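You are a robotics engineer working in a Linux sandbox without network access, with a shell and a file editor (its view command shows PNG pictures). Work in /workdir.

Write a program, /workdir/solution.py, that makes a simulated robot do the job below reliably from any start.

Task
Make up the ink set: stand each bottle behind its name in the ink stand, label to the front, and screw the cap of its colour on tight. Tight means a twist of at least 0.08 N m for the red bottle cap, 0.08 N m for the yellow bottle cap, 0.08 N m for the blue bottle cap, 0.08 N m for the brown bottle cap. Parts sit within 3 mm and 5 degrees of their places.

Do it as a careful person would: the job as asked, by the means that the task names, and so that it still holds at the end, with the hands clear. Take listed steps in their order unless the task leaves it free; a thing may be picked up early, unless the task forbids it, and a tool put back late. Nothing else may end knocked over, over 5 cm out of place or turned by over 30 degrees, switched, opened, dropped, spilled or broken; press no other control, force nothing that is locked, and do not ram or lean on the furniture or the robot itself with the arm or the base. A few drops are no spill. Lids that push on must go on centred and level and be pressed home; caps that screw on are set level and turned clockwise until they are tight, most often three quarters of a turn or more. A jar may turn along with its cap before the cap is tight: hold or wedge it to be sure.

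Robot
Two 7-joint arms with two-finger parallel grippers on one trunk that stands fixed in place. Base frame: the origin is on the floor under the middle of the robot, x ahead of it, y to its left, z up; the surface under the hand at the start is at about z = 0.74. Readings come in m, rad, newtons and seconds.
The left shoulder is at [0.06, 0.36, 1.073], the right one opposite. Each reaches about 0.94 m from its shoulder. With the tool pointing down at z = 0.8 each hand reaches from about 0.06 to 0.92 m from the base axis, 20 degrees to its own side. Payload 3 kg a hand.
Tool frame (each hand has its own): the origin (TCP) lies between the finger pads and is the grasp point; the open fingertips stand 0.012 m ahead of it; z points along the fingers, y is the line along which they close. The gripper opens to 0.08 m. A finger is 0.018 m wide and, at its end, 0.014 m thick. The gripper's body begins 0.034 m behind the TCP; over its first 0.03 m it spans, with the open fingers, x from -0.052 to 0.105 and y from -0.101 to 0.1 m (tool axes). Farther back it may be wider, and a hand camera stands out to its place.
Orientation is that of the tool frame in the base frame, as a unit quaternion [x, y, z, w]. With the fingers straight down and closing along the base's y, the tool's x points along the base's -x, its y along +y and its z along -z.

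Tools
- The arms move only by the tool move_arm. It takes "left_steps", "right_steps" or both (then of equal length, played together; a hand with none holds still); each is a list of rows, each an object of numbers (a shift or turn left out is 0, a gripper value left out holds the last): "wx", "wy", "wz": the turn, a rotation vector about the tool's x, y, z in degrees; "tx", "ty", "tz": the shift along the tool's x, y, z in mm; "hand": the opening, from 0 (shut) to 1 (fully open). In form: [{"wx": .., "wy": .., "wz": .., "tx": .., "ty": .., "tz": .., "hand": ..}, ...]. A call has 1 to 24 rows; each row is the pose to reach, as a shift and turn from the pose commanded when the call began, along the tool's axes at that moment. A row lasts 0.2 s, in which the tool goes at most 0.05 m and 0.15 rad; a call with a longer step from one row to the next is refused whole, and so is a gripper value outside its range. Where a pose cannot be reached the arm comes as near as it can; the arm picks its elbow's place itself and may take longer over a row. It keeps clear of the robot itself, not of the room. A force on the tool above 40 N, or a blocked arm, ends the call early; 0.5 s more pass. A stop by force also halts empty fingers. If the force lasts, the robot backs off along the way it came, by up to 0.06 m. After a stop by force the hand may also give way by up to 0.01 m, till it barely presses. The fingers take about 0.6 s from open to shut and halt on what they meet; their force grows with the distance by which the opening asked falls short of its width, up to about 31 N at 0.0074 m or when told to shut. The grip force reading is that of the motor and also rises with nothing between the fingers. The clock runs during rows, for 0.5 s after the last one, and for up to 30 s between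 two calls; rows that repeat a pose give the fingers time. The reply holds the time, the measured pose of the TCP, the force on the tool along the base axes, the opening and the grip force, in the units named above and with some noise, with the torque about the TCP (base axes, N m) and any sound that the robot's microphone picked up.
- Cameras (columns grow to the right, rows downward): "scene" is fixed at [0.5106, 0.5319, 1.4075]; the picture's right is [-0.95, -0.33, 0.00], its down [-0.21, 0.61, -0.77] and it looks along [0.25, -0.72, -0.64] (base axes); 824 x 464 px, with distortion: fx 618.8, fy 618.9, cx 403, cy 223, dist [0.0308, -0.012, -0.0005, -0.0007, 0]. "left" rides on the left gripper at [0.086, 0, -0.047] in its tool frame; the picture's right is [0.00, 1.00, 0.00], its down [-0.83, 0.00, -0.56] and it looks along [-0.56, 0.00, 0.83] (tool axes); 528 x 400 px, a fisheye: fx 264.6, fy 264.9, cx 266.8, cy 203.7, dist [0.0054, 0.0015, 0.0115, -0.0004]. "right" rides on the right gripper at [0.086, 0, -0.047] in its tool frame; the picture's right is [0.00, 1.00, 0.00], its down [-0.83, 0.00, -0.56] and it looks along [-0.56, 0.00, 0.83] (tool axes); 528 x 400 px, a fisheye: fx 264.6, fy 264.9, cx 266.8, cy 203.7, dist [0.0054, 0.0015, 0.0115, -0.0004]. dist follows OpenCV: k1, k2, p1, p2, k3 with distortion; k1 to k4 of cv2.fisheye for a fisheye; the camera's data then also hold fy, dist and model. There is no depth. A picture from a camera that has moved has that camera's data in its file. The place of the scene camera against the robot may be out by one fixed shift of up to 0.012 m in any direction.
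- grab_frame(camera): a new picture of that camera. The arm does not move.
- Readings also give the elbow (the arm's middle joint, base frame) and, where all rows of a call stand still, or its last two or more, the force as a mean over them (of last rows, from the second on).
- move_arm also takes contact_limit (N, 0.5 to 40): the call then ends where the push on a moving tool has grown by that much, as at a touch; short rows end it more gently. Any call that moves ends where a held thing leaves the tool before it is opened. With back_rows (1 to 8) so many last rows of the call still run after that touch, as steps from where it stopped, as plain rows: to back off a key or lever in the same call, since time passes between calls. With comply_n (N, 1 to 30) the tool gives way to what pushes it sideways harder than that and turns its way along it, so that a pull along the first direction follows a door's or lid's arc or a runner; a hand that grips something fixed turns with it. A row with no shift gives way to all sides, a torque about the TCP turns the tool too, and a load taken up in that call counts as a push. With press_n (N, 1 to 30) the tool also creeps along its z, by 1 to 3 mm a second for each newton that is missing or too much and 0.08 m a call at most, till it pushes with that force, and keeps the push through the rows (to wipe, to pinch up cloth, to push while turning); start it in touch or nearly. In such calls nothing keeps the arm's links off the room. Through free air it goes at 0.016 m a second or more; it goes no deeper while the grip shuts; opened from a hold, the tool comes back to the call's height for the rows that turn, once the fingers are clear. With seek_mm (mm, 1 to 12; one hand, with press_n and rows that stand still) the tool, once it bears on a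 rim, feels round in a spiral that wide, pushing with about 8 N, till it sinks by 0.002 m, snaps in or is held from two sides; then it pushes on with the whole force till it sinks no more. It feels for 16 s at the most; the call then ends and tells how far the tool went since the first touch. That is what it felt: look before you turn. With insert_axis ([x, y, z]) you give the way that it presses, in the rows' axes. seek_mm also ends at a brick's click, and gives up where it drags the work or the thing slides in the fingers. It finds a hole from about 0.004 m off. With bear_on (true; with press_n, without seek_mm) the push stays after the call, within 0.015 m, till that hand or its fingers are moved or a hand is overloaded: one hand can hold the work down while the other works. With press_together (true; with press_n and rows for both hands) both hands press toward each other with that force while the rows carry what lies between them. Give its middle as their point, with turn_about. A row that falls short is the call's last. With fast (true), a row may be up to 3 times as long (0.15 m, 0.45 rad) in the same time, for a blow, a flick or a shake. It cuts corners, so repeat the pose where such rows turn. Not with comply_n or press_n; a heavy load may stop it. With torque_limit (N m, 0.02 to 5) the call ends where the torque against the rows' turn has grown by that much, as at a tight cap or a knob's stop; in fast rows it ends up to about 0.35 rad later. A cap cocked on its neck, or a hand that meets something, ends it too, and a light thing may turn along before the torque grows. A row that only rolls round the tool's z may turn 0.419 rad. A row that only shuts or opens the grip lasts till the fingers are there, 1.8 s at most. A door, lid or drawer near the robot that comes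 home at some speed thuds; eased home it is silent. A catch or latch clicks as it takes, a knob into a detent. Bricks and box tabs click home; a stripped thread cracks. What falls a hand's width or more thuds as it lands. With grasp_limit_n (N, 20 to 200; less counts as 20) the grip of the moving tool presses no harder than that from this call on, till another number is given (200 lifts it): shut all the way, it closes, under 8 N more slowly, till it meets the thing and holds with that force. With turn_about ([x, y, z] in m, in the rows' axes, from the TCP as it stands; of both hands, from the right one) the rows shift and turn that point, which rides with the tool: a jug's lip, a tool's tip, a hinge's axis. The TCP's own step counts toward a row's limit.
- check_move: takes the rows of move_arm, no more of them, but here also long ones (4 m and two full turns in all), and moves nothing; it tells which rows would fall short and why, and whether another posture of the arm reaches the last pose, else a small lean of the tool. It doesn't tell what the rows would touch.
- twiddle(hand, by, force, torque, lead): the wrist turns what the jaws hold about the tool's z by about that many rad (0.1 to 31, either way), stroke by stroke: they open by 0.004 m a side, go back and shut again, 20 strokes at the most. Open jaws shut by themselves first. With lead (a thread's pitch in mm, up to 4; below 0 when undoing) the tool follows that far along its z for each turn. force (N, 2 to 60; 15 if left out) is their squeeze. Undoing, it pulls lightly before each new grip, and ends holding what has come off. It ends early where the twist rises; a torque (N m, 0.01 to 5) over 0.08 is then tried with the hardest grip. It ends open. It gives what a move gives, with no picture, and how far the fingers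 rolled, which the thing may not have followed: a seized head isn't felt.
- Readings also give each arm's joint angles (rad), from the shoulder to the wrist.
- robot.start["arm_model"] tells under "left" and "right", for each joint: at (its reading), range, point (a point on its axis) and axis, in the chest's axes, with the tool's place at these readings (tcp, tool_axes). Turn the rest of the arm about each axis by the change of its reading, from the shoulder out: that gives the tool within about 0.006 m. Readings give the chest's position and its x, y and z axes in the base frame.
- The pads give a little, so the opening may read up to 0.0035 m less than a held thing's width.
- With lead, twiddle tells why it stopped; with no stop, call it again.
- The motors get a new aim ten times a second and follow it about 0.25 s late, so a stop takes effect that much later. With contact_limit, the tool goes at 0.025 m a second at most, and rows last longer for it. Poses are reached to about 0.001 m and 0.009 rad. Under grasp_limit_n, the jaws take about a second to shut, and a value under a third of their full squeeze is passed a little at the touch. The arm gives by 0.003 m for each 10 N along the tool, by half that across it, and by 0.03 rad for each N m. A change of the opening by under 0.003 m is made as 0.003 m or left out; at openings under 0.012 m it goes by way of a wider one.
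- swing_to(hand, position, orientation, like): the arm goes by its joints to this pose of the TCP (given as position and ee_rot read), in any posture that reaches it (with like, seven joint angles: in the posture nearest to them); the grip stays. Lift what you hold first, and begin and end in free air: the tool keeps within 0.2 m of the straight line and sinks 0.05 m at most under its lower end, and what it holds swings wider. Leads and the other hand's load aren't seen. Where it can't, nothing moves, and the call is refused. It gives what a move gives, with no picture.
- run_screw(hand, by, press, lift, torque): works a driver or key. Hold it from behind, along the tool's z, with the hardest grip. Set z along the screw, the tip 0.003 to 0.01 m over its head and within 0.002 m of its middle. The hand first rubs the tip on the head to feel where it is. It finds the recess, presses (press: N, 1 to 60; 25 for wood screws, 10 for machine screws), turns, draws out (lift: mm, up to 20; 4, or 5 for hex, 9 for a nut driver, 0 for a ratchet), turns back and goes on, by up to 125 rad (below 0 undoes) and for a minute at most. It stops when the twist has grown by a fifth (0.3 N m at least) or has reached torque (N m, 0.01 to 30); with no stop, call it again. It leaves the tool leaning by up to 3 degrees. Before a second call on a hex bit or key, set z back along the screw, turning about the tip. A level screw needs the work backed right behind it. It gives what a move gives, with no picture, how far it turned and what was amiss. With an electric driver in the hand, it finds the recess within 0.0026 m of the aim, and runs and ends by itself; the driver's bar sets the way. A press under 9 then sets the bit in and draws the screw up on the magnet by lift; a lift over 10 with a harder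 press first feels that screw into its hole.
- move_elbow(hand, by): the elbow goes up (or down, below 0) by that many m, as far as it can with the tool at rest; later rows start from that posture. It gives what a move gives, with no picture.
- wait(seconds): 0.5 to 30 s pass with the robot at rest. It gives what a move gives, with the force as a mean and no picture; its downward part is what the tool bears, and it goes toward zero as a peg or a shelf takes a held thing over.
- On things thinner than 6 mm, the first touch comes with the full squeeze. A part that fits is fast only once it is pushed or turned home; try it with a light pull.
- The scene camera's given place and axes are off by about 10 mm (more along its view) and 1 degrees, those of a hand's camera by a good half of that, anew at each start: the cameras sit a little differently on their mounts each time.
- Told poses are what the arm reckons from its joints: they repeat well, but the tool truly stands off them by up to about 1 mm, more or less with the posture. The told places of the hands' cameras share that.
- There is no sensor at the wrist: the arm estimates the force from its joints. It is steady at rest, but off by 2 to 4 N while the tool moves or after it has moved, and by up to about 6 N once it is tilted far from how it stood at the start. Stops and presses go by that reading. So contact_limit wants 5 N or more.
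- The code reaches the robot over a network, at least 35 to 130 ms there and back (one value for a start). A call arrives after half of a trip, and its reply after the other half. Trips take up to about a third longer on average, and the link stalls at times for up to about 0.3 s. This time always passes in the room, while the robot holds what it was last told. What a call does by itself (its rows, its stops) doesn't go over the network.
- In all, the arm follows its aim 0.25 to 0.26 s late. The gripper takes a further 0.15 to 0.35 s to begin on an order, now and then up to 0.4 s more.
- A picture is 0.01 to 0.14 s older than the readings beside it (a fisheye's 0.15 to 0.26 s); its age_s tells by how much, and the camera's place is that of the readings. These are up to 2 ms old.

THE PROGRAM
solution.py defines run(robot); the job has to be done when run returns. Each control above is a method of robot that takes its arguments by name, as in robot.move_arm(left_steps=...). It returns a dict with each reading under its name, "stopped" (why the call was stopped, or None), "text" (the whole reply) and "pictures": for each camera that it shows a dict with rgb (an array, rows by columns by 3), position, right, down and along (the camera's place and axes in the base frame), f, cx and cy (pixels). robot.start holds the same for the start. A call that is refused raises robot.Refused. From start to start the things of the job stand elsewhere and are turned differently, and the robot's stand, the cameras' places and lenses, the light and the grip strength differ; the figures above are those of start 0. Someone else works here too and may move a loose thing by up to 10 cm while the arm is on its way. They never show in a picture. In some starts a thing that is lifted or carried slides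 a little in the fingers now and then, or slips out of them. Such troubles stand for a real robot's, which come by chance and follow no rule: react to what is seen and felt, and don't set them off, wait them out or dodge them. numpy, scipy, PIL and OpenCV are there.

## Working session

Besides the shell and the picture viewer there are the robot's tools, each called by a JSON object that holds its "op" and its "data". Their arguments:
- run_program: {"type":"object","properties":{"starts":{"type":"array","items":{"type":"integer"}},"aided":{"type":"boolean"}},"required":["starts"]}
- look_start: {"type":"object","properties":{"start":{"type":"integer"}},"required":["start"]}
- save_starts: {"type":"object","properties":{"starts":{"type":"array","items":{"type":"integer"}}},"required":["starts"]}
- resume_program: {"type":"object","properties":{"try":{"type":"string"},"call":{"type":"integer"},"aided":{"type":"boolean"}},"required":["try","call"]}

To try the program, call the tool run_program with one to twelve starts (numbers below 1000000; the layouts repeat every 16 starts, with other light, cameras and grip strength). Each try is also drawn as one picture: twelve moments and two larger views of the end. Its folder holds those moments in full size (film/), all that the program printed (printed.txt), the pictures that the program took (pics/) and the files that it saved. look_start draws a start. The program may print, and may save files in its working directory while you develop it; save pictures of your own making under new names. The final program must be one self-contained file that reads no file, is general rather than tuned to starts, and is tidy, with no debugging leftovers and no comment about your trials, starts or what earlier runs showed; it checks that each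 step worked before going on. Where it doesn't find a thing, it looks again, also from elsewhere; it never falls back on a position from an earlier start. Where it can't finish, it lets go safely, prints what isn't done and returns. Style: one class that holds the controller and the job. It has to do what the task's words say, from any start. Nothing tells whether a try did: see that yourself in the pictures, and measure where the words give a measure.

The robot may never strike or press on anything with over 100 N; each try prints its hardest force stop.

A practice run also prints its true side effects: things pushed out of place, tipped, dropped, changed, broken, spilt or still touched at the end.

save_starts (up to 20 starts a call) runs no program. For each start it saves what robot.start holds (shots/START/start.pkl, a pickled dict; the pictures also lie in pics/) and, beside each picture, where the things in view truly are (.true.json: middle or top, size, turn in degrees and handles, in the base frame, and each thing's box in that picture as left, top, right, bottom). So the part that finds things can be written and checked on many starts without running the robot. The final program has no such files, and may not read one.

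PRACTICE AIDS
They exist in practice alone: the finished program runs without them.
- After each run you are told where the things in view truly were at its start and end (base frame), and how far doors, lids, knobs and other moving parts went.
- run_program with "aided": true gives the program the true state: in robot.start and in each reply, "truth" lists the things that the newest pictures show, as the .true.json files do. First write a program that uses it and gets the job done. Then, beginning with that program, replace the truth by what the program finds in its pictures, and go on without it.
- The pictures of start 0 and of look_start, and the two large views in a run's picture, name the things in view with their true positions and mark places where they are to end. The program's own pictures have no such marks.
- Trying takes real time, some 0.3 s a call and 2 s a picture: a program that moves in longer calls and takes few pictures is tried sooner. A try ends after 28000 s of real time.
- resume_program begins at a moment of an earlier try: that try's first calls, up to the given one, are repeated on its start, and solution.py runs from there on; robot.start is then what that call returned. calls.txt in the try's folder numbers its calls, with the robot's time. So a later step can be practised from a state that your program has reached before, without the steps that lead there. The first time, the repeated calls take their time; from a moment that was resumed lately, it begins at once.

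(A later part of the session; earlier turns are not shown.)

View /workdir/pics/m.png

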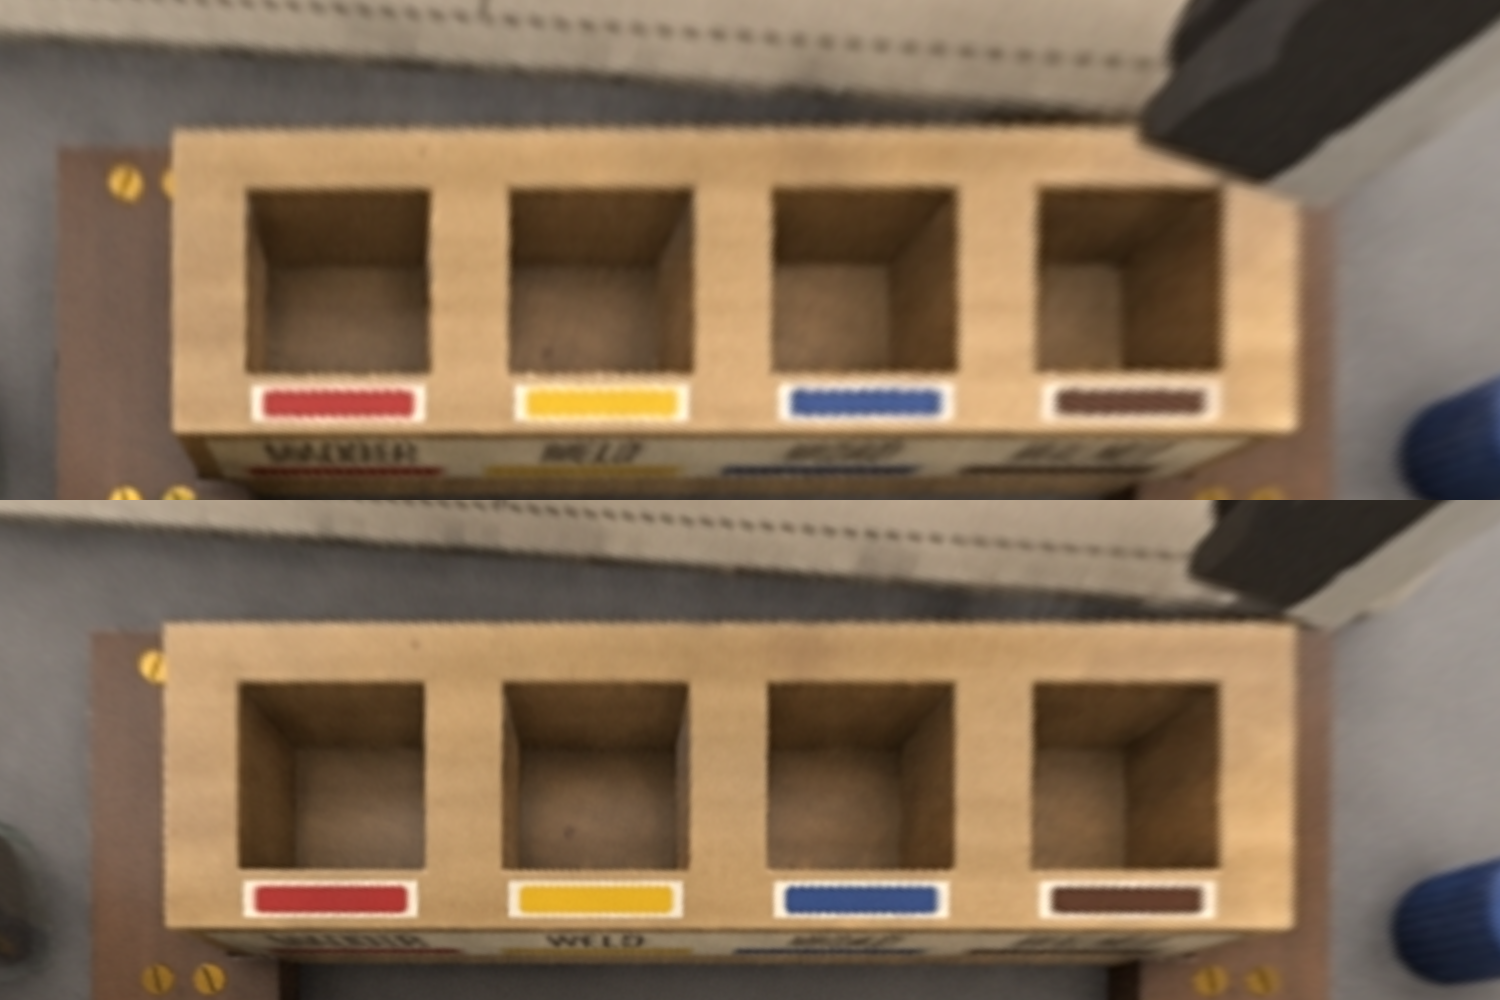

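View /workdir/pics/m2.png

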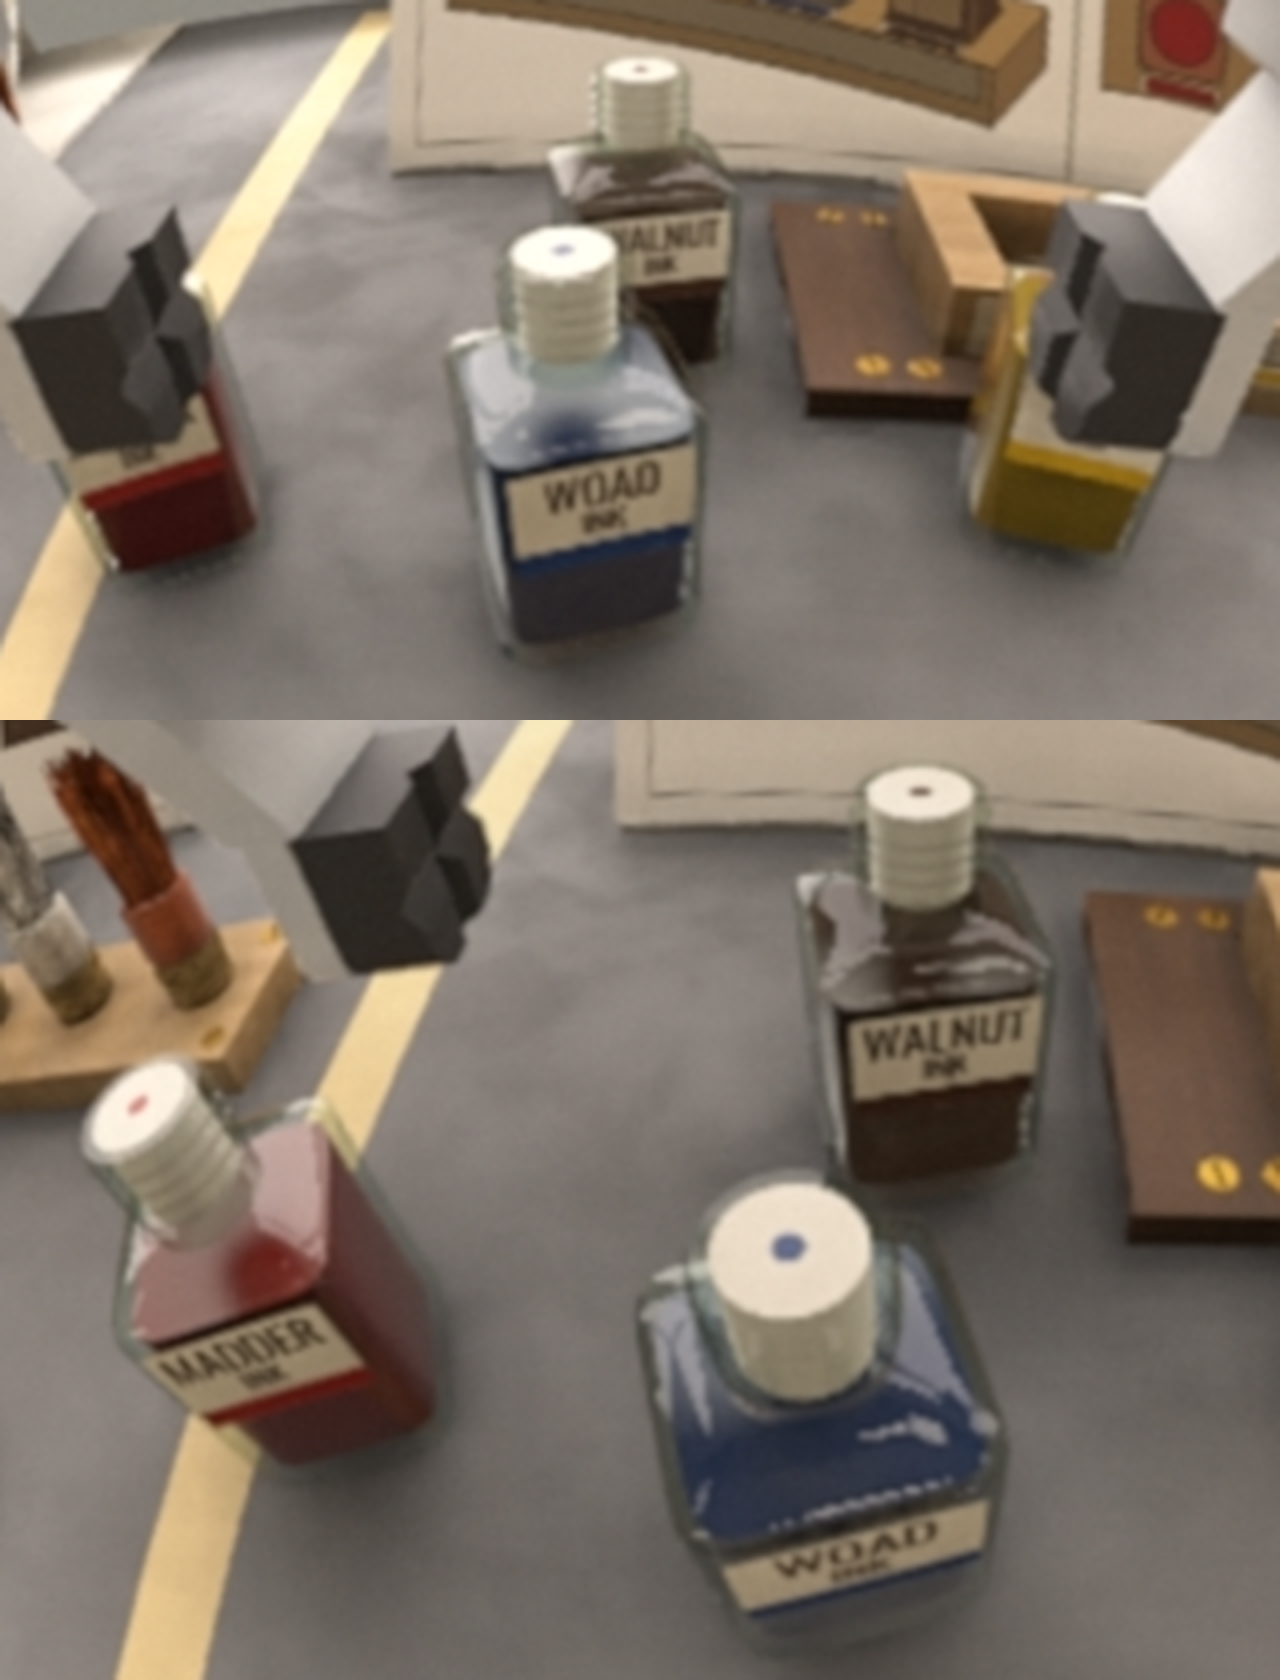

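```bash
cd /workdir; cat > dev/expbase.py <<'E'
import numpy as np, pickle, time
from scipy.spatial.transform import Rotation as R, Slerp
np.set_printoptions(precision=2,suppress=True,linewidth=200)
def down(yaw=0, lean=0, flip=False):
    return (R.from_euler('z',yaw,degrees=True)*R.from_euler('y',-lean,degrees=True)*R.from_quat([0,1,0,0])*R.from_euler('z',180 if flip else 0,degrees=True))
class C:
    def __init__(s,robot):
        s.r=robot; s.o=robot.start; s.log=[]; s.truth={}; s.cmd={}
        s.upd(robot.start)
        for h in ['left','right']: s.cmd[h]=s.pose(h)
    def upd(s,o):
        for t in o.get('truth',[]) or []: s.truth[t['name']]=t
    def pose(s,h): return np.array(s.o[h+'_position']), R.from_quat(s.o[h+'_ee_rot'])
    def path(s,h,poses,hand=None,tag='',quiet=False,**kw):
        while poses:
            p0,r0=s.cmd[h]; rows=[]
            for p,rot in poses[:24]:
                a=r0.inv().apply(np.array(p)-p0)*1000; b=(r0.inv()*rot).as_rotvec(degrees=True)
                row=dict(tx=a[0],ty=a[1],tz=a[2],wx=b[0],wy=b[1],wz=b[2])
                if hand is not None: row['hand']=hand/0.08
                rows.append({k:float(v) for k,v in row.items()})
            p,rot=poses[:24][-1]; poses=poses[24:]
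            s.o=s.r.move_arm(**{h+'_steps':rows},**kw); s.upd(s.o)
            s.cmd[h]=(np.array(p,float),rot)
            pm,rm=s.pose(h)
            if s.o['stopped'] or 'press_n' in kw or 'comply_n' in kw: s.cmd[h]=(pm,rm); poses=[]
        o=s.o
        extra=[l for l in o['text'].split('\n') if not l.startswith(('t:','left','right','chest'))]
        if not quiet: print(f"{o['t']:.1f}",tag,h[0],pm*1000,'err',(pm-p)*1000,(rm*rot.inv()).as_rotvec(degrees=True),'F',o[h+'_ft_force'],'T',o[h+'_wrist_torque'],'op',o[h+'_opening'],o[h+'_grasp_force'],o['stopped'] or '',extra or '')
        return o
    def move(s,h,p=None,rot=None,hand=None,step=0.04,astep=0.14,hold=1,**kw):
        p0,r0=s.cmd[h]
        p=p0 if p is None else np.array(p,float); rot=r0 if rot is None else rot
        w=(r0.inv()*rot).as_rotvec()
        n=int(max(np.linalg.norm(p-p0)/step,np.linalg.norm(w)/astep))+1
        return s.path(h,[(p0+(p-p0)*i/n,r0*R.from_rotvec(w*i/n)) for i in list(range(1,n+1))+[n]*hold],hand,**kw)
    def rel(s,h,d,**kw): return s.move(h,s.cmd[h][0]+np.array(d),**kw)
    def grab(s,h,name=None):
        o=s.r.grab_frame(camera=h); s.upd(o); s.log.append((h,dict(o),{k:v for k,v in s.o.items() if k!='pictures'}))
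        if name: print('   pic',len(s.log)-1,[ (t['centre'],t['yaw'],t['tilt']) for t in o.get('truth',[]) if t['name'].startswith(name)])
        return o
    def T(s,n): return [t for k,t in s.truth.items() if k.startswith(n)][0]
    def save(s): pickle.dump(s.log,open('log.pkl','wb'))
E
cat > dev/e1.py <<'E'
def run(robot):
    c=C(robot); L='left'
    b=c.T('madder'); x,y,_=b['centre']; yaw=b['yaw']+90
    c.move(L,[x,y,0.87],down(yaw),hand=0.045)
    print(c.o['left_ee_rot'])
    c.move(L,hold=3)
    for d in [0.0005,0.0005,-0.0005,-0.0005,0.002,-0.002]:
        c.rel(L,[d,d,0])
    c.move(L,[x,y,0.808]); c.grab(L,'madder')
    c.move(L,hand=0.0,hold=0); c.move(L,hold=2); c.grab(L,'madder')
    c.rel(L,[0,0,0.08]); c.grab(L,'madder')
    c.move(L,[0.73,0.008,0.888],down(0)); c.move(L,[0.73,0.008,0.842]); c.grab(L,'madder')
    for dx,dy,a in [(0,0,0),(0.001,0,0),(0.002,0,0),(0,0.001,0),(0,0.002,0),(0,-0.001,0),(0,-0.002,0),(-0.001,0,0),(-0.002,0,0),(0,0,2),(0,0,4),(0,0,-3),(0,0,0)]:
        c.move(L,[0.73+dx,0.008+dy,0.842],down(a),quiet=True)
        c.move(L,[0.73+dx,0.008+dy,0.806],contact_limit=6,step=0.003,tag=str((dx,dy,a)))
        c.grab(L,'madder')
        c.move(L,[0.73+dx,0.008+dy,0.842],quiet=True)
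    c.save()
E
cat dev/expbase.py dev/e1.py > solution.py
```

```text
(no output)
```

{"op": "run_program", "data": {"starts": [1], "aided": true}}

```text
start 1: the program ran to its end; ended at 72 s after 70 calls; force stops 0; side effects: ink madder is still touched; picture: runs/003_start1/film.png
truly, at the start (base frame, m): madder ink bottle middle [0.656, 0.204, 0.775], turned -70.0 degrees; weld ink bottle middle [0.659, 0.025, 0.775], turned -104.0 degrees; woad ink bottle middle [0.635, 0.119, 0.775], turned -73.0 degrees; walnut ink bottle middle [0.712, 0.109, 0.775], turned -77.0 degrees; red bottle cap middle [0.55, -0.242, 0.748], turned -66.0 degrees; yellow bottle cap middle [0.622, -0.162, 0.748], turned -98.0 degrees; blue bottle cap middle [0.709, -0.253, 0.748], turned -107.0 degrees; brown bottle cap middle [0.661, -0.208, 0.748], turned -91.0 degrees; pine brush head middle [0.75, 0.278, 0.786], turned -90.0 degrees; hemp brush head middle [0.75, 0.319, 0.786], turned -90.0 degrees; flax brush head middle [0.75, 0.36, 0.786], turned -90.0 degrees; brush yoke middle [0.62, 0.37, 0.745], turned -87.0 degrees; heather brush head middle [0.75, 0.401, 0.786], turned -90.0 degrees; rush brush head middle [0.75, 0.442, 0.786], turned -90.0 degrees
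truly, at the end (base frame, m): madder ink bottle middle [0.731, 0.009, 0.809], turned -90.0 degrees; weld ink bottle middle [0.659, 0.025, 0.775], turned -104.0 degrees; woad ink bottle middle [0.635, 0.119, 0.775], turned -73.0 degrees; walnut ink bottle middle [0.712, 0.109, 0.775], turned -77.0 degrees; red bottle cap middle [0.55, -0.242, 0.748], turned -66.0 degrees; yellow bottle cap middle [0.622, -0.162, 0.748], turned -98.0 degrees; blue bottle cap middle [0.709, -0.253, 0.748], turned -107.0 degrees; brown bottle cap middle [0.661, -0.208, 0.748], turned -91.0 degrees; ink stand middle [0.73, -0.07, 0.754], turned -90.0 degrees; ink set leaflet middle [0.893, -0.029, 0.873], turned -94.0 degrees; pine brush head middle [0.75, 0.278, 0.786], turned -90.0 degrees; hemp brush head middle [0.75, 0.319, 0.786], turned -90.0 degrees; flax brush head middle [0.75, 0.36, 0.786], turned -90.0 degrees; brush yoke middle [0.62, 0.37, 0.745], turned -87.0 degrees; heather brush head middle [0.75, 0.401, 0.786], turned -90.0 degrees; rush brush head middle [0.75, 0.442, 0.786], turned -90.0 degrees
] err [ 0.2 -0.1 27.4] [-0.23 -0.23  0.34] F [-0.5, -0.5, -2.3] T [-0.02, -0.24, -0.09] op 0.019 27.6 stopped in row 6 (left hand): the force on the tool changed by as much as was asked; the commanded pose now lies on the row's line, as far along as the tool got ["stopped in row 6 (left hand): the force on the tool changed by as much as was asked; the commanded pose now lies on the row's line, as far along as the tool got"]
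   pic 12 [([0.728, 0.008, 0.801], -90.0, 1)]
60.0 (0, 0, 2) l [729.7   7.5 833.8] err [-0.3 -0.5 27.8] [ 0.23  0.12 -0.17] F [-0.3, -0.8, 0.8] T [0.09, -0.36, 0.14] op 0.019 27.6 stopped in row 6 (left hand): the force on the tool changed by as much as was asked; the commanded pose now lies on the row's line, as far along as the tool got ["stopped in row 6 (left hand): the force on the tool changed by as much as was asked; the commanded pose now lies on the row's line, as far along as the tool got"]
   pic 13 [([0.73, 0.008, 0.801], -88.0, 1)]
63.7 (0, 0, 4) l [729.3   7.9 834.4] err [-0.7 -0.1 28.4] [-0.11 -0.12  0.13] F [-0.8, -0.1, 0.9] T [0.04, -0.33, -0.03] op 0.019 28.1 stopped in row 5 (left hand): the force on the tool changed by as much as was asked; the commanded pose now lies on the row's line, as far along as the tool got ["stopped in row 5 (left hand): the force on the tool changed by as much as was asked; the commanded pose now lies on the row's line, as far along as the tool got"]
   pic 14 [([0.73, 0.008, 0.802], -86.0, 1)]
67.1 (0, 0, -3) l [730.    8.  834.3] err [ 0.   0.  28.3] [-0.12 -0.11  0.14] F [-2.5, -1.4, -0.1] T [0.01, -0.41, -0.01] op 0.019 28.0 stopped in row 4 (left hand): the force on the tool changed by as much as was asked; the commanded pose now lies on the row's line, as far along as the tool got ["stopped in row 4 (left hand): the force on the tool changed by as much as was asked; the commanded pose now lies on the row's line, as far along as the tool got"]
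   pic 15 [([0.73, 0.008, 0.802], -93.0, 1)]
70.7 (0, 0, 0) l [729.7   8.  834.1] err [-0.3  0.  28.1] [-0.11 -0.11 -0.34] F [-0.5, -0.6, -2.4] T [0.13, -0.22, -0.17] op 0.019 28.0 stopped in row 5 (left hand): the force on the tool changed by as much as was asked; the commanded pose now lies on the row's line, as far along as the tool got ["stopped in row 5 (left hand): the force on the tool changed by as much as was asked; the commanded pose now lies on the row's line, as far along as the tool got"]
   pic 16 [([0.73, 0.008, 0.802], -90.0, 1)]
```

```bash
cd /workdir; cut -c1-170 runs/003_start1/printed.txt; cat > dev/mos.py <<'E'
import sys,pickle
from PIL import Image
L=pickle.load(open(sys.argv[1]+'/log.pkl','rb'))
idx=[int(a) for a in sys.argv[2].split(',')]
n=3 if len(idx)>4 else 2
sc=float(sys.argv[3]) if len(sys.argv)>3 else 1
w,h=int(528*sc),int(400*sc)
W=Image.new('RGB',(w*n,h*((len(idx)+n-1)//n)))
for k,i in enumerate(idx):
    a,o,_=L[i]
    W.paste(Image.fromarray(o['pictures'][a]['rgb']).rotate(180).resize((w,h),Image.LANCZOS),(w*(k%n),h*(k//n)))
W.save('pics/m.png')
E
python3 dev/mos.py runs/003_start1 0,1,3,4 1.4
```

```text
2.0  l [655.7 204.1 870. ] err [-0.3  0.1  0. ] [ 0.25 -0.07 -0.19] F [0.6, -0.3, 0.5] T [0.09, -0.11, -0.06] op 0.0448 0.1  
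[-0.172, 0.985, 0.002, 0.001]
3.3  l [655.7 204.  869.9] err [-0.3  0.  -0.1] [ 0.25 -0.07 -0.19] F [0.6, -0.3, 0.5] T [0.09, -0.12, -0.06] op 0.0448 0.1  
4.3  l [656.5 203.8 869.6] err [ 0.  -0.7 -0.4] [ 0.25 -0.07 -0.19] F [0.1, 0.1, 0.4] T [-0.06, -0.08, 0.04] op 0.0448 0.2  
5.3  l [656.6 205.1 870. ] err [-0.4  0.1  0. ] [ 0.25 -0.07 -0.19] F [0.4, -0.1, -0.1] T [0.03, -0.19, 0.09] op 0.0448 0.0  
6.3  l [656.6 205.  870. ] err [0.1 0.5 0. ] [ 0.25 -0.07 -0.19] F [0.4, -0.1, -0.1] T [0.04, -0.18, 0.08] op 0.0448 0.1  
7.2  l [656.5 203.9 869.8] err [ 0.5 -0.1 -0.2] [ 0.25 -0.07 -0.19] F [-0.7, -0.3, -0.5] T [0.03, -0.27, -0.02] op 0.0448 0.1  
8.2  l [658.1 205.9 870. ] err [ 0.1 -0.1  0. ] [ 0.25 -0.07 -0.19] F [-0.3, -0.1, -1.9] T [-0.13, -0.16, -0.03] op 0.0448 0.1  
9.2  l [656.1 203.7 869.7] err [ 0.1 -0.3 -0.3] [ 0.25 -0.07 -0.19] F [-0.5, -0.8, -1.3] T [0.16, -0.13, 0.06] op 0.0448 0.2  
10.3  l [656.3 204.  807.7] err [ 0.3  0.  -0.3] [ 0.25 -0.07 -0.19] F [0.2, -1.2, -1.1] T [0.1, -0.18, -0.09] op 0.0448 0.1  
   pic 0 [([0.656, 0.204, 0.775], -70.0, 0)]
11.6  l [656.2 204.2 807.7] err [ 0.2  0.2 -0.3] [ 0.25 -0.07 -0.19] F [0.1, -1.3, -0.9] T [0.08, -0.19, -0.04] op 0.019 28.1  
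12.8  l [656.3 204.2 807.7] err [ 0.3  0.2 -0.3] [ 0.25 -0.07 -0.19] F [0.1, -1.3, -0.9] T [0.09, -0.21, -0.06] op 0.019 28.1  
   pic 1 [([0.656, 0.204, 0.775], -70.0, 0)]
14.0  l [655.8 203.9 887.7] err [-0.2 -0.1 -0.3] [ 0.25 -0.07 -0.19] F [-0.1, -1.1, -1.7] T [0.04, -0.03, -0.03] op 0.019 27.8  
   pic 2 [([0.656, 0.204, 0.855], -70.0, 0)]
16.1  l [729.6   8.  887.5] err [-0.4 -0.  -0.5] [ 0.    0.23 -0.11] F [1.1, 0.0, -1.2] T [0.13, 0.04, 0.02] op 0.019 28.0  
17.2  l [729.3   8.2 842. ] err [-0.7  0.2  0. ] [0.   0.23 0.  ] F [-0.5, -0.6, -1.2] T [-0.02, -0.12, 0.07] op 0.019 28.2  
   pic 3 [([0.729, 0.008, 0.809], -90.0, 1)]
21.0 (0, 0, 0) l [729.9   8.  815.8] err [-0.1  0.   9.8] [ 0.    0.11 -0.11] F [-0.6, -1.9, 1.1] T [0.26, -0.32, 0.18] op 0.019 28.3 stopped in row 11 (left hand): the f
   pic 4 [([0.73, 0.008, 0.783], -90.0, 1)]
25.9 (0.001, 0, 0) l [731.2   7.5 815.8] err [ 0.2 -0.5  9.8] [-0.   -0.34  0.  ] F [0.8, -0.9, 0.2] T [0.08, -0.03, 0.05] op 0.019 28.1 stopped in row 12 (left hand): th
   pic 5 [([0.731, 0.008, 0.783], -90.0, 0)]
30.8 (0.002, 0, 0) l [731.8   8.3 816. ] err [-0.2  0.3 10. ] [0.   0.23 0.  ] F [-0.1, -1.5, 0.0] T [0.29, -0.1, 0.05] op 0.019 28.3 stopped in row 11 (left hand): the f
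   pic 6 [([0.731, 0.008, 0.783], -90.0, 1)]
35.5 (0, 0.001, 0) l [730.2   8.7 815.8] err [ 0.2 -0.3  9.8] [0.   0.23 0.  ] F [1.4, -0.6, -1.9] T [0.14, 0.02, 0.02] op 0.019 27.5 stopped in row 11 (left hand): the f
   pic 7 [([0.73, 0.009, 0.783], -90.0, 1)]
40.3 (0, 0.002, 0) l [729.4   9.1 815.7] err [-0.6 -0.9  9.7] [-0.34 -0.34 -0.23] F [-0.4, -3.1, 0.5] T [-0.12, -0.33, 0.09] op 0.019 28.3 stopped in row 11 (left hand): 
   pic 8 [([0.729, 0.009, 0.783], -90.0, 1)]
43.8 (0, -0.001, 0) l [730.3   8.  833.4] err [ 0.3  1.  27.4] [0.34 0.34 0.34] F [1.2, 0.0, -3.3] T [0.14, 0.09, -0.05] op 0.019 27.7 stopped in row 5 (left hand): the f
   pic 9 [([0.73, 0.008, 0.801], -89.0, 0)]
47.4 (0, -0.002, 0) l [730.5   6.5 834.9] err [ 0.5  0.5 28.9] [-0.11 -0.23 -0.11] F [0.6, 0.0, -0.2] T [0.25, 0.0, -0.16] op 0.019 27.1 stopped in row 5 (left hand): the
   pic 10 [([0.73, 0.006, 0.802], -90.0, 0)]
52.5 (-0.001, 0, 0) l [729.2   8.  815.7] err [0.2 0.  9.7] [ 0.23  0.23 -0.23] F [0.5, -1.2, -1.3] T [0.17, -0.05, 0.02] op 0.019 27.8 stopped in row 12 (left hand): the
   pic 11 [([0.729, 0.008, 0.783], -90.0, 0)]
56.3 (-0.002, 0, 0) l [728.2   7.9 833.4] err [ 0.2 -0.1 27.4] [-0.23 -0.23  0.34] F [-0.5, -0.5, -2.3] T [-0.02, -0.24, -0.09] op 0.019 27.6 stopped in row 6 (left hand)
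   pic 12 [([0.728, 0.008, 0.801], -90.0, 1)]
60.0 (0, 0, 2) l [729.7   7.5 833.8] err [-0.3 -0.5 27.8] [ 0.23  0.12 -0.17] F [-0.3, -0.8, 0.8] T [0.09, -0.36, 0.14] op 0.019 27.6 stopped in row 6 (left hand): the fo
   pic 13 [([0.73, 0.008, 0.801], -88.0, 1)]
63.7 (0, 0, 4) l [729.3   7.9 834.4] err [-0.7 -0.1 28.4] [-0.11 -0.12  0.13] F [-0.8, -0.1, 0.9] T [0.04, -0.33, -0.03] op 0.019 28.1 stopped in row 5 (left hand): the f
   pic 14 [([0.73, 0.008, 0.802], -86.0, 1)]
67.1 (0, 0, -3) l [730.    8.  834.3] err [ 0.   0.  28.3] [-0.12 -0.11  0.14] F [-2.5, -1.4, -0.1] T [0.01, -0.41, -0.01] op 0.019 28.0 stopped in row 4 (left hand): the
   pic 15 [([0.73, 0.008, 0.802], -93.0, 1)]
70.7 (0, 0, 0) l [729.7   8.  834.1] err [-0.3  0.  28.1] [-0.11 -0.11 -0.34] F [-0.5, -0.6, -2.4] T [0.13, -0.22, -0.17] op 0.019 28.0 stopped in row 5 (left hand): the 
   pic 16 [([0.73, 0.008, 0.802], -90.0, 1)]
```

View /workdir/pics/m.png

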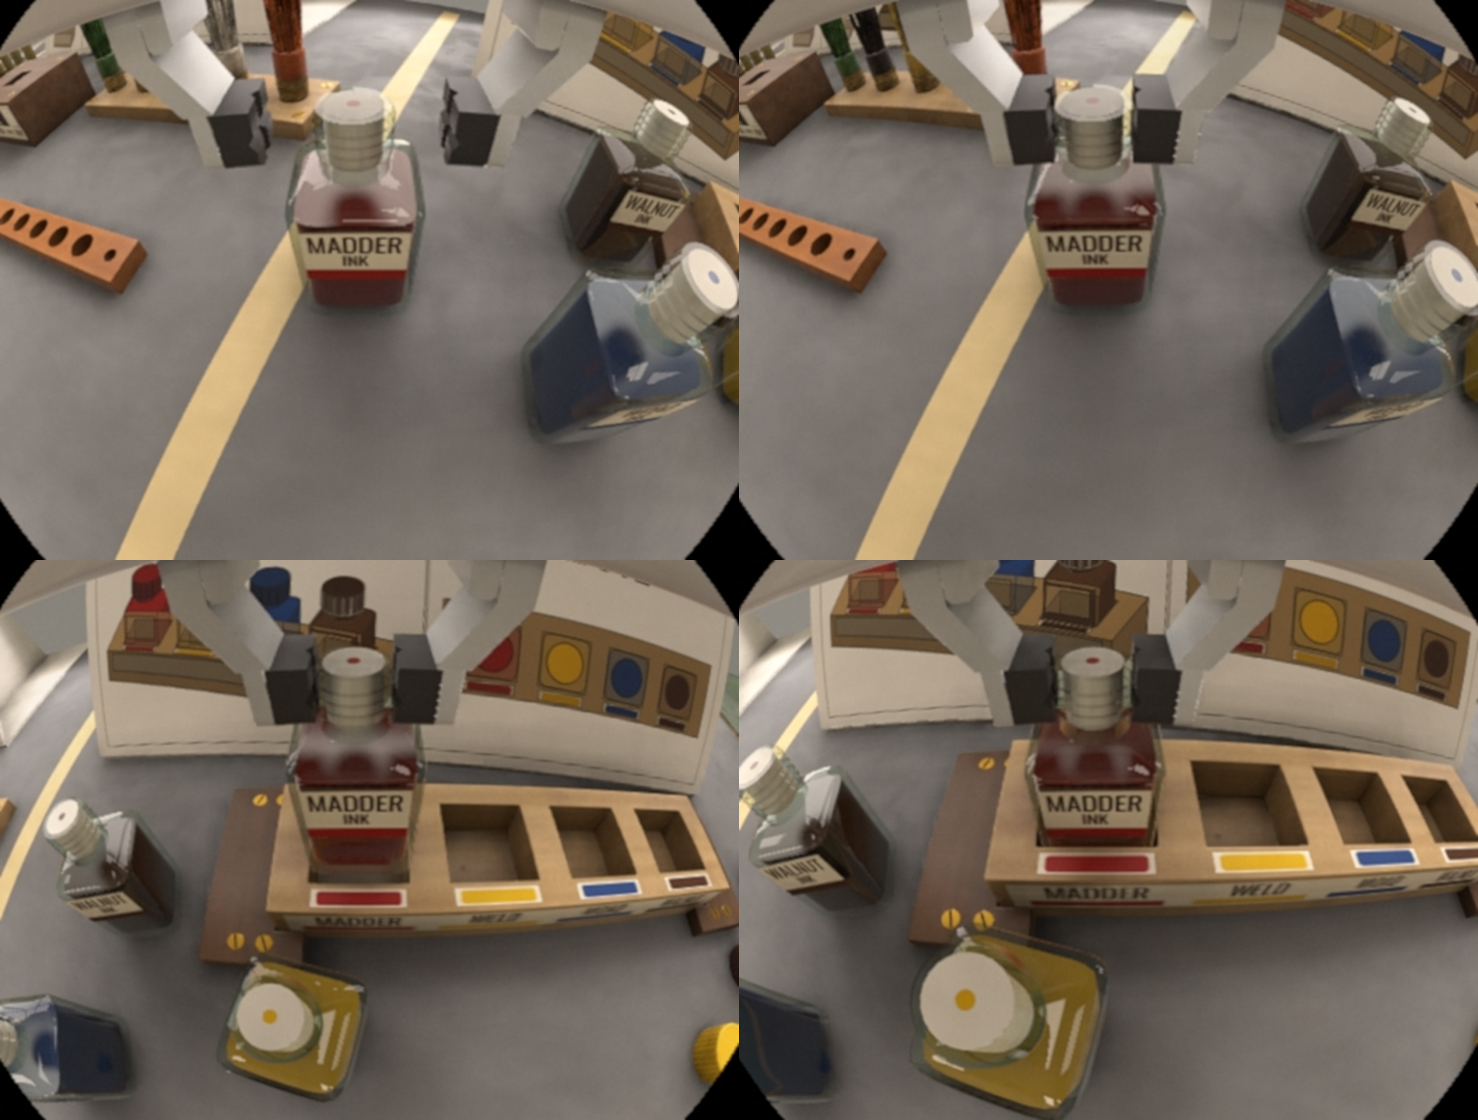

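```bash
cd /workdir; python3 - <<'E'
s=open('dev/expbase.py').read()
s=s.replace("extra=[l for l in o['text'].split('\\n') if not l.startswith(('t:','left','right','chest'))]","extra=[l[:200] for l in o['text'].split('\\n') if not l.startswith(('t:','left','right','chest','stopped'))]").replace("o['stopped'] or ''","(o['stopped'] or '')[:90]")
open('dev/expbase.py','w').write(s)
E
cat > dev/e2.py <<'E'
def put(c,name,px,py,L='left'):
    b=c.T(name); x,y,_=b['centre']; yaw=b['yaw']+90
    c.move(L,[x,y,0.87],down(yaw),hand=0.045,quiet=True)
    c.move(L,[x,y,0.808],quiet=True)
    c.move(L,hand=0.0,hold=0,quiet=True); c.move(L,hold=2,quiet=True)
    c.rel(L,[0,0,0.08],quiet=True)
    c.move(L,[px,py,0.888],down(0),quiet=True); c.move(L,[px,py,0.842],quiet=True)
    c.move(L,[px,py,0.806],contact_limit=8,step=0.003)
    c.move(L,hand=0.04,hold=0,quiet=True); c.rel(L,[0,0,0.08],quiet=True)
def run(robot):
    c=C(robot); L='left'; H='right'
    put(c,'madder',0.7303,0.0086)
    c.move(L,[0.5,0.4,1.0],quiet=True)
    b=c.T('red'); x,y,_=b['centre']
    c.move(H,[x,y,0.82],down(0),hand=0.05); c.move(H,[x,y,0.754]); c.grab(H,'red')
    c.move(H,hand=0.0,hold=0); c.move(H,hold=2); c.grab(H,'red')
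    c.rel(H,[0,0,0.11]); c.move(H,[0.73,0.008,0.864],down(70)); c.move(H,[0.73,0.008,0.84]); c.grab(H,('red','madder'))
    c.move(H,[0.73,0.008,0.81],contact_limit=6,step=0.002); c.grab(H,('red','madder'))
    for stroke in range(5):
        for a in range(55,-51,-15):
            c.move(H,rot=down(a),press_n=4,hold=0,astep=0.09,tag=str(a)); 
            c.cmd[H]=(np.array([0.73,0.008,c.cmd[H][0][2]]),down(a))
            c.grab(H,('red','madder'))
        c.move(H,hand=0.038,hold=0); c.move(H,rot=down(70),quiet=True); c.move(H,hand=0.0,hold=0)
    c.save()
E
cat dev/expbase.py dev/e2.py > solution.py
```

```text
(no output)
```

{"op": "run_program", "data": {"starts": [1], "aided": true}}

```text
start 1: the program ran to its end; ended at 114 s after 118 calls; force stops 0; side effects: ink madder cap is still touched; picture: runs/004_start1/film.png
truly, at the start (base frame, m): madder ink bottle middle [0.656, 0.204, 0.775], turned -70.0 degrees; weld ink bottle middle [0.659, 0.025, 0.775], turned -104.0 degrees; woad ink bottle middle [0.635, 0.119, 0.775], turned -73.0 degrees; walnut ink bottle middle [0.712, 0.109, 0.775], turned -77.0 degrees; red bottle cap middle [0.55, -0.242, 0.748], turned -66.0 degrees; yellow bottle cap middle [0.622, -0.162, 0.748], turned -98.0 degrees; blue bottle cap middle [0.709, -0.253, 0.748], turned -107.0 degrees; brown bottle cap middle [0.661, -0.208, 0.748], turned -91.0 degrees; pine brush head middle [0.75, 0.278, 0.786], turned -90.0 degrees; hemp brush head middle [0.75, 0.319, 0.786], turned -90.0 degrees; flax brush head middle [0.75, 0.36, 0.786], turned -90.0 degrees; brush yoke middle [0.62, 0.37, 0.745], turned -87.0 degrees; heather brush head middle [0.75, 0.401, 0.786], turned -90.0 degrees; rush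 brush head middle [0.75, 0.442, 0.786], turned -90.0 degrees
truly, at the end (base frame, m): madder ink bottle middle [0.73, 0.008, 0.783], turned -90.0 degrees; weld ink bottle middle [0.659, 0.025, 0.775], turned -104.0 degrees; woad ink bottle middle [0.635, 0.119, 0.775], turned -73.0 degrees; walnut ink bottle middle [0.712, 0.109, 0.775], turned -77.0 degrees; red bottle cap middle [0.73, 0.008, 0.817], turned 54.0 degrees; yellow bottle cap middle [0.622, -0.162, 0.748], turned -98.0 degrees; blue bottle cap middle [0.709, -0.253, 0.748], turned -107.0 degrees; brown bottle cap middle [0.661, -0.208, 0.748], turned -91.0 degrees; ink stand middle [0.73, -0.071, 0.754], turned -90.0 degrees; ink set leaflet middle [0.893, -0.029, 0.873], turned -94.0 degrees; pine brush head middle [0.75, 0.278, 0.786], turned -90.0 degrees; brush yoke middle [0.62, 0.37, 0.745], turned -87.0 degrees; hemp brush head middle [0.75, 0.319, 0.786], turned -90.0 degrees; heather brush head middle [0.75, 0.401, 0.786], turned -90.0 degrees; rush brush head middle [0.75, 0.442, 0.786], turned -90.0 degrees; flax brush head middle [0.75, 0.36, 0.786], turned -90.0 degrees
 op 0.027 27.7  
   pic 34 [([0.731, 0.009, 0.783], -91.0, 1), ([0.731, 0.009, 0.817], 21.0, 1)]
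91.2 -50 r [730.8   8.1 816. ] err [ 0.8  0.1 -0.2] [ 0.16 -0.2   0.2 ] F [0.3, -1.0, 3.2] T [0.02, -0.11, -0.06] op 0.027 27.4  
   pic 35 [([0.731, 0.008, 0.783], -91.0, 1), ([0.731, 0.008, 0.817], 6.0, 1)]
92.7  r [730.6   8.  816.4] err [0.6 0.  0.4] [ 0.21 -0.35  0.31] F [-1.4, -2.7, 0.3] T [-0.09, -0.01, -0.11] op 0.0376 0.0  
97.6  r [731.1   8.7 817.1] err [1.1 0.7 1.1] [ 0.13 -0.19  0.37] F [-1.0, -2.5, 5.1] T [0.04, -0.02, 0.03] op 0.0266 28.1  
98.8 55 r [730.6   8.5 817. ] err [0.6 0.5 1. ] [ 0.31 -0.35  0.44] F [-0.7, -0.3, 3.4] T [0.05, -0.21, -0.08] op 0.0266 27.9  
   pic 36 [([0.731, 0.009, 0.783], -91.0, 0), ([0.731, 0.009, 0.817], 110.0, 0)]
100.0 40 r [730.7   8.4 816.9] err [ 0.7  0.4 -0.1] [ 0.26 -0.39 -0.01] F [-0.8, -0.9, 1.9] T [-0.01, -0.1, -0.02] op 0.0266 27.7  
   pic 37 [([0.731, 0.008, 0.783], -91.0, 0), ([0.731, 0.008, 0.817], 95.0, 0)]
101.3 25 r [731.    8.4 816.8] err [ 1.   0.4 -0.1] [ 0.27 -0.17  0.18] F [0.9, -1.3, 2.9] T [-0.18, -0.1, -0.07] op 0.0266 28.3  
   pic 38 [([0.731, 0.008, 0.783], -91.0, 0), ([0.731, 0.009, 0.817], 80.0, 0)]
102.5 10 r [730.9   8.4 816.7] err [ 0.9  0.4 -0.1] [ 0.13 -0.22  0.55] F [0.4, -1.8, 2.0] T [-0.15, -0.26, -0.04] op 0.0266 27.6  
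   pic 39 [([0.731, 0.009, 0.783], -91.0, 0), ([0.731, 0.009, 0.817], 65.0, 0)]
103.8 -5 r [731.    8.5 816.6] err [ 1.   0.5 -0.1] [-0.01 -0.23  0.19] F [-1.0, -2.9, 3.7] T [-0.01, -0.29, -0.06] op 0.0266 27.4  
   pic 40 [([0.731, 0.009, 0.783], -91.0, 0), ([0.731, 0.009, 0.817], 50.0, 0)]
105.0 -20 r [730.7   8.4 816.4] err [ 0.7  0.4 -0.2] [-0.19 -0.43  0.42] F [0.4, -1.0, 3.3] T [-0.35, -0.06, -0.05] op 0.0266 28.3  
   pic 41 [([0.73, 0.009, 0.783], -91.0, 0), ([0.731, 0.009, 0.817], 35.0, 0)]
106.3 -35 r [730.7   8.3 816.3] err [ 0.7  0.3 -0.1] [-0.1  -0.33  0.45] F [-1.7, 0.8, 6.1] T [-0.51, -0.17, -0.05] op 0.0266 27.7  
   pic 42 [([0.731, 0.009, 0.783], -91.0, 0), ([0.731, 0.009, 0.816], 20.0, 0)]
107.6 -50 r [730.7   8.  816.2] err [ 0.7  0.  -0.1] [ 0.06 -0.15  0.46] F [-0.6, -1.4, 3.5] T [-0.52, -0.19, 0.0] op 0.0266 28.4  
   pic 43 [([0.73, 0.008, 0.783], -91.0, 0), ([0.731, 0.008, 0.816], 5.0, 0)]
109.2  r [730.6   8.4 816.6] err [0.6 0.4 0.4] [ 0.01 -0.26  0.56] F [-0.1, 0.5, -0.3] T [-0.24, 0.04, -0.14] op 0.0376 0.0  
114.2  r [730.3   7.7 813.4] err [ 0.3 -0.3 -2.8] [0.19 0.13 0.21] F [0.7, -1.9, -0.6] T [-0.01, 0.1, -0.02] op 0.027 28.2
```

```bash
cd /workdir; python3 - <<'E'
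import re
ls=open('runs/004_start1/printed.txt').read().split('\n')
for l in ls[:62]:
    l=re.sub(r'err \[.*?\] \[.*?\] ','',l)
    print(l[:200].replace('0.7','.7'), end='\n' if 'pic' in l else ' |')
E
python3 dev/mos.py runs/004_start1 0,1,2,3,11,43 1
```

```text
11.4  l [730.2   8.8 834.4] F [-1.2, -0.3, 0.0] T [-0.05, -0.26, 0.1] op 0.019 27.6 stopped in row 4 (left hand): the force on the tool changed by as much as was asked; the c  |19.4  r [ 549.5 -241.8  819.8] F [1.2, -0.9, -0.8] T [-0.08, 0.14, -0.01] op 0.0502 0.0   |20.6  r [ 550.3 -241.9  753.8] F [-1.0, -1.9, -1.4] T [0.03, -0.01, -0.08] op 0.0502 0.0   |   pic 0 [([0.55, -0.242, .748], -66.0, 0)]
22.8  r [ 550.  -242.4  753.5] F [-2.0, -1.8, -1.6] T [0.02, -0.1, -0.04] op 0.027 27.6   |23.9  r [ 550.  -242.4  753.5] F [-2.1, -1.7, -1.5] T [0.01, -0.12, -0.04] op 0.027 28.6   |   pic 1 [([0.55, -0.242, .748], -66.0, 0)]
25.4  r [ 550.  -242.1  864.2] F [1.4, -0.1, -0.8] T [-0.08, 0.13, -0.09] op 0.027 28.0   |28.0  r [730.    8.3 863.7] F [-0.2, -1.3, -1.7] T [0.05, -0.08, -0.06] op 0.027 27.5   |28.9  r [730.1   7.8 839.9] F [-.7, -0.5, -0.6] T [-0.1, -0.04, -0.07] op 0.027 28.2   |   pic 2 [([.73, 0.008, .783], -90.0, 0), ([.73, 0.008, 0.834], 4.0, 0)]
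31.5  r [730.1   7.5 825. ] F [0.8, -0.2, -1.4] T [-0.07, 0.13, 0.14] op 0.027 28.0 stopped in row 9 (right hand): the force on the tool changed by as much as was asked; the   |   pic 3 [([.73, 0.008, .783], -90.0, 0), ([.73, 0.008, 0.819], 4.0, 0)]
32.8 55 r [730.4   7.9 824.9] F [-0.9, -0.8, 4.5] T [-0.17, 0.0, -0.04] op 0.027 28.0   |   pic 4 [([.73, 0.008, .783], -90.0, 0), ([.73, 0.008, 0.819], -10.0, 0)]
34.0 40 r [730.5   7.9 824.7] F [0.1, -0.6, 1.9] T [-0.2, -0.04, 0.02] op 0.027 27.7   |   pic 5 [([.731, 0.008, .783], -91.0, 0), ([.73, 0.008, 0.819], -26.0, 0)]
35.2 25 r [730.3   8.  824.7] F [-0.5, -1.6, 4.4] T [-0.03, -0.11, -0.01] op 0.027 28.1   |   pic 6 [([.73, 0.008, .783], -91.0, 0), ([.73, 0.008, 0.819], -41.0, 0)]
36.5 10 r [730.3   8.  824.5] F [1.6, 0.0, 4.3] T [-0.32, 0.0, -0.02] op 0.027 27.8   |   pic 7 [([.73, 0.008, .783], -91.0, 0), ([.73, 0.008, 0.819], -55.0, 0)]
37.8 -5 r [730.5   8.  824.1] F [-1.4, 0.3, 4.7] T [-0.29, 0.03, -0.07] op 0.027 27.9   |   pic 8 [([.73, 0.008, .783], -91.0, 0), ([.73, 0.008, 0.819], -71.0, 0)]
39.0 -20 r [730.6   8.  824. ] F [-0.2, -2.7, 4.7] T [-0.04, -0.09, -0.04] op 0.027 27.7   |   pic 9 [([.73, 0.008, .783], -92.0, 0), ([.73, 0.008, 0.819], -86.0, 0)]
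40.4 -35 r [730.3   8.1 823.8] F [-1.7, -2.7, 4.0] T [0.01, -0.08, -0.16] op 0.027 27.4   |   pic 10 [([.73, 0.008, .783], -91.0, 0), ([.73, 0.008, 0.818], -100.0, 0)]
41.6 -50 r [730.5   8.2 823.7] F [-2.0, -1.4, 5.2] T [-0.13, -0.09, 0.02] op 0.027 28.1   |   pic 11 [([.73, 0.009, .783], -91.0, 0), ([.73, 0.009, 0.818], -115.0, 0)]
43.1  r [730.2   8.4 823.4] F [-0.5, -0.2, -0.6] T [-0.12, -0.05, -0.01] op 0.038 0.0   |48.0  r [729.9   7.7 821.2] F [-0.4, -0.9, -0.8] T [-0.01, 0.0, -0.1] op 0.027 28.1   |49.2 55 r [730.3   8.3 821. ] F [-2.4, -2.1, 4.0] T [-0.09, -0.27, -0.09] op 0.027 27.5   |   pic 12 [([.73, 0.009, .783], -91.0, 0), ([.73, 0.009, 0.818], -129.0, 0)]
50.5 40 r [730.5   8.3 820.9] F [-2.3, -2.6, 4.9] T [-0.07, 0.18, 0.01] op 0.027 28.1   |   pic 13 [([.731, 0.009, .783], -91.0, 0), ([.731, 0.009, 0.818], -144.0, 0)]
51.7 25 r [730.4   8.3 820.8] F [-1.3, -0.1, 2.4] T [-0.28, -0.16, -0.07] op 0.027 28.0   |   pic 14 [([.731, 0.009, .783], -91.0, 0), ([.731, 0.009, 0.818], -159.0, 0)]
53.0 10 r [730.2   8.4 820.6] F [-1.3, -0.3, 4.3] T [-0.21, -0.07, 0.05] op 0.027 27.9   |   pic 15 [([.731, 0.009, .783], -91.0, 0), ([.731, 0.009, 0.818], -174.0, 0)]
54.2 -5 r [730.2   8.6 820.5] F [1.0, -1.6, 4.1] T [-0.03, 0.15, -0.15] op 0.027 28.0   |   pic 16 [([.731, 0.009, .783], -91.0, 0), ([.731, 0.009, 0.818], 171.0, 0)]
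55.5 -20 r [730.4   8.4 820.6] F [-0.4, 0.3, 3.8] T [-0.3, 0.0, -0.08] op 0.027 28.4   |   pic 17 [([.731, 0.009, .783], -91.0, 0), ([.731, 0.009, 0.818], 156.0, 0)]
56.7 -35 r [730.5   8.1 820.5] F [-1.0, -1.6, 3.4] T [-0.08, -0.04, -0.04] op 0.027 27.8   |   pic 18 [([.731, 0.008, .783], -91.0, 0), ([.731, 0.008, 0.818], 141.0, 0)]
58.0 -50 r [73.7   8.3 820.4] F [1.3, .7, 3.8] T [-0.16, 0.1, -0.11] op 0.027 28.1   |   pic 19 [([.731, 0.008, .783], -91.0, 0), ([.731, 0.008, 0.817], 126.0, 0)]
59.6  r [730.5   8.1 820.3] F [1.0, 0.2, -0.5] T [-0.18, 0.15, -0.12] op 0.0376 0.0   |64.6  r [729.7   8.  817.1] F [0.0, 0.5, 0.9] T [-0.21, 0.12, -0.02] op 0.027 28.2   |65.8 55 r [730.2   7.8 816.8] F [-0.2, -1.6, 2.0] T [-0.08, 0.16, -0.02] op 0.027 28.5   |   pic 20 [([.73, 0.009, .783], -91.0, 0), ([.73, 0.009, 0.817], 111.0, 0)]
67.0 40 r [730.2   8.1 816.7] F [-0.1, -2.0, 3.8] T [-0.02, 0.27, -0.03] op 0.027 27.9   |   pic 21 [([.73, 0.009, .783], -91.0, 0), ([.73, 0.009, 0.817], 96.0, 0)]
68.3 25 r [730.3   8.1 816.5] F [-0.9, -1.8, 3.5] T [0.06, -0.01, 0.01] op 0.027 27.9   |   pic 22 [([.731, 0.009, .783], -91.0, 0), ([.731, 0.009, 0.817], 81.0, 0)]
69.6 10 r [730.4   8.5 816.3] F [-2.8, -0.5, 5.3] T [0.02, 0.06, -0.15] op 0.027 27.7   |   pic 23 [([.731, 0.009, .783], -91.0, 0), ([.731, 0.009, 0.817], 66.0, 0)]
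70.9 -5 r [730.4   8.7 816.2] F [-1.0, -2.2, 5.2] T [0.04, 0.13, -0.13] op 0.027 27.9   |   pic 24 [([.731, 0.009, .783], -91.0, 1), ([.731, 0.009, 0.817], 51.0, 1)]
72.1 -20 r [730.5   8.4 816.1] F [1.2, -.7, 2.7] T [0.11, -0.02, -0.1] op 0.027 27.7   |   pic 25 [([.731, 0.009, .783], -91.0, 0), ([.731, 0.009, 0.817], 36.0, 0)]
73.4 -35 r [730.4   8.6 815.9] F [-0.4, -1.5, 3.7] T [0.05, -0.04, -0.06] op 0.027 28.0   |
```

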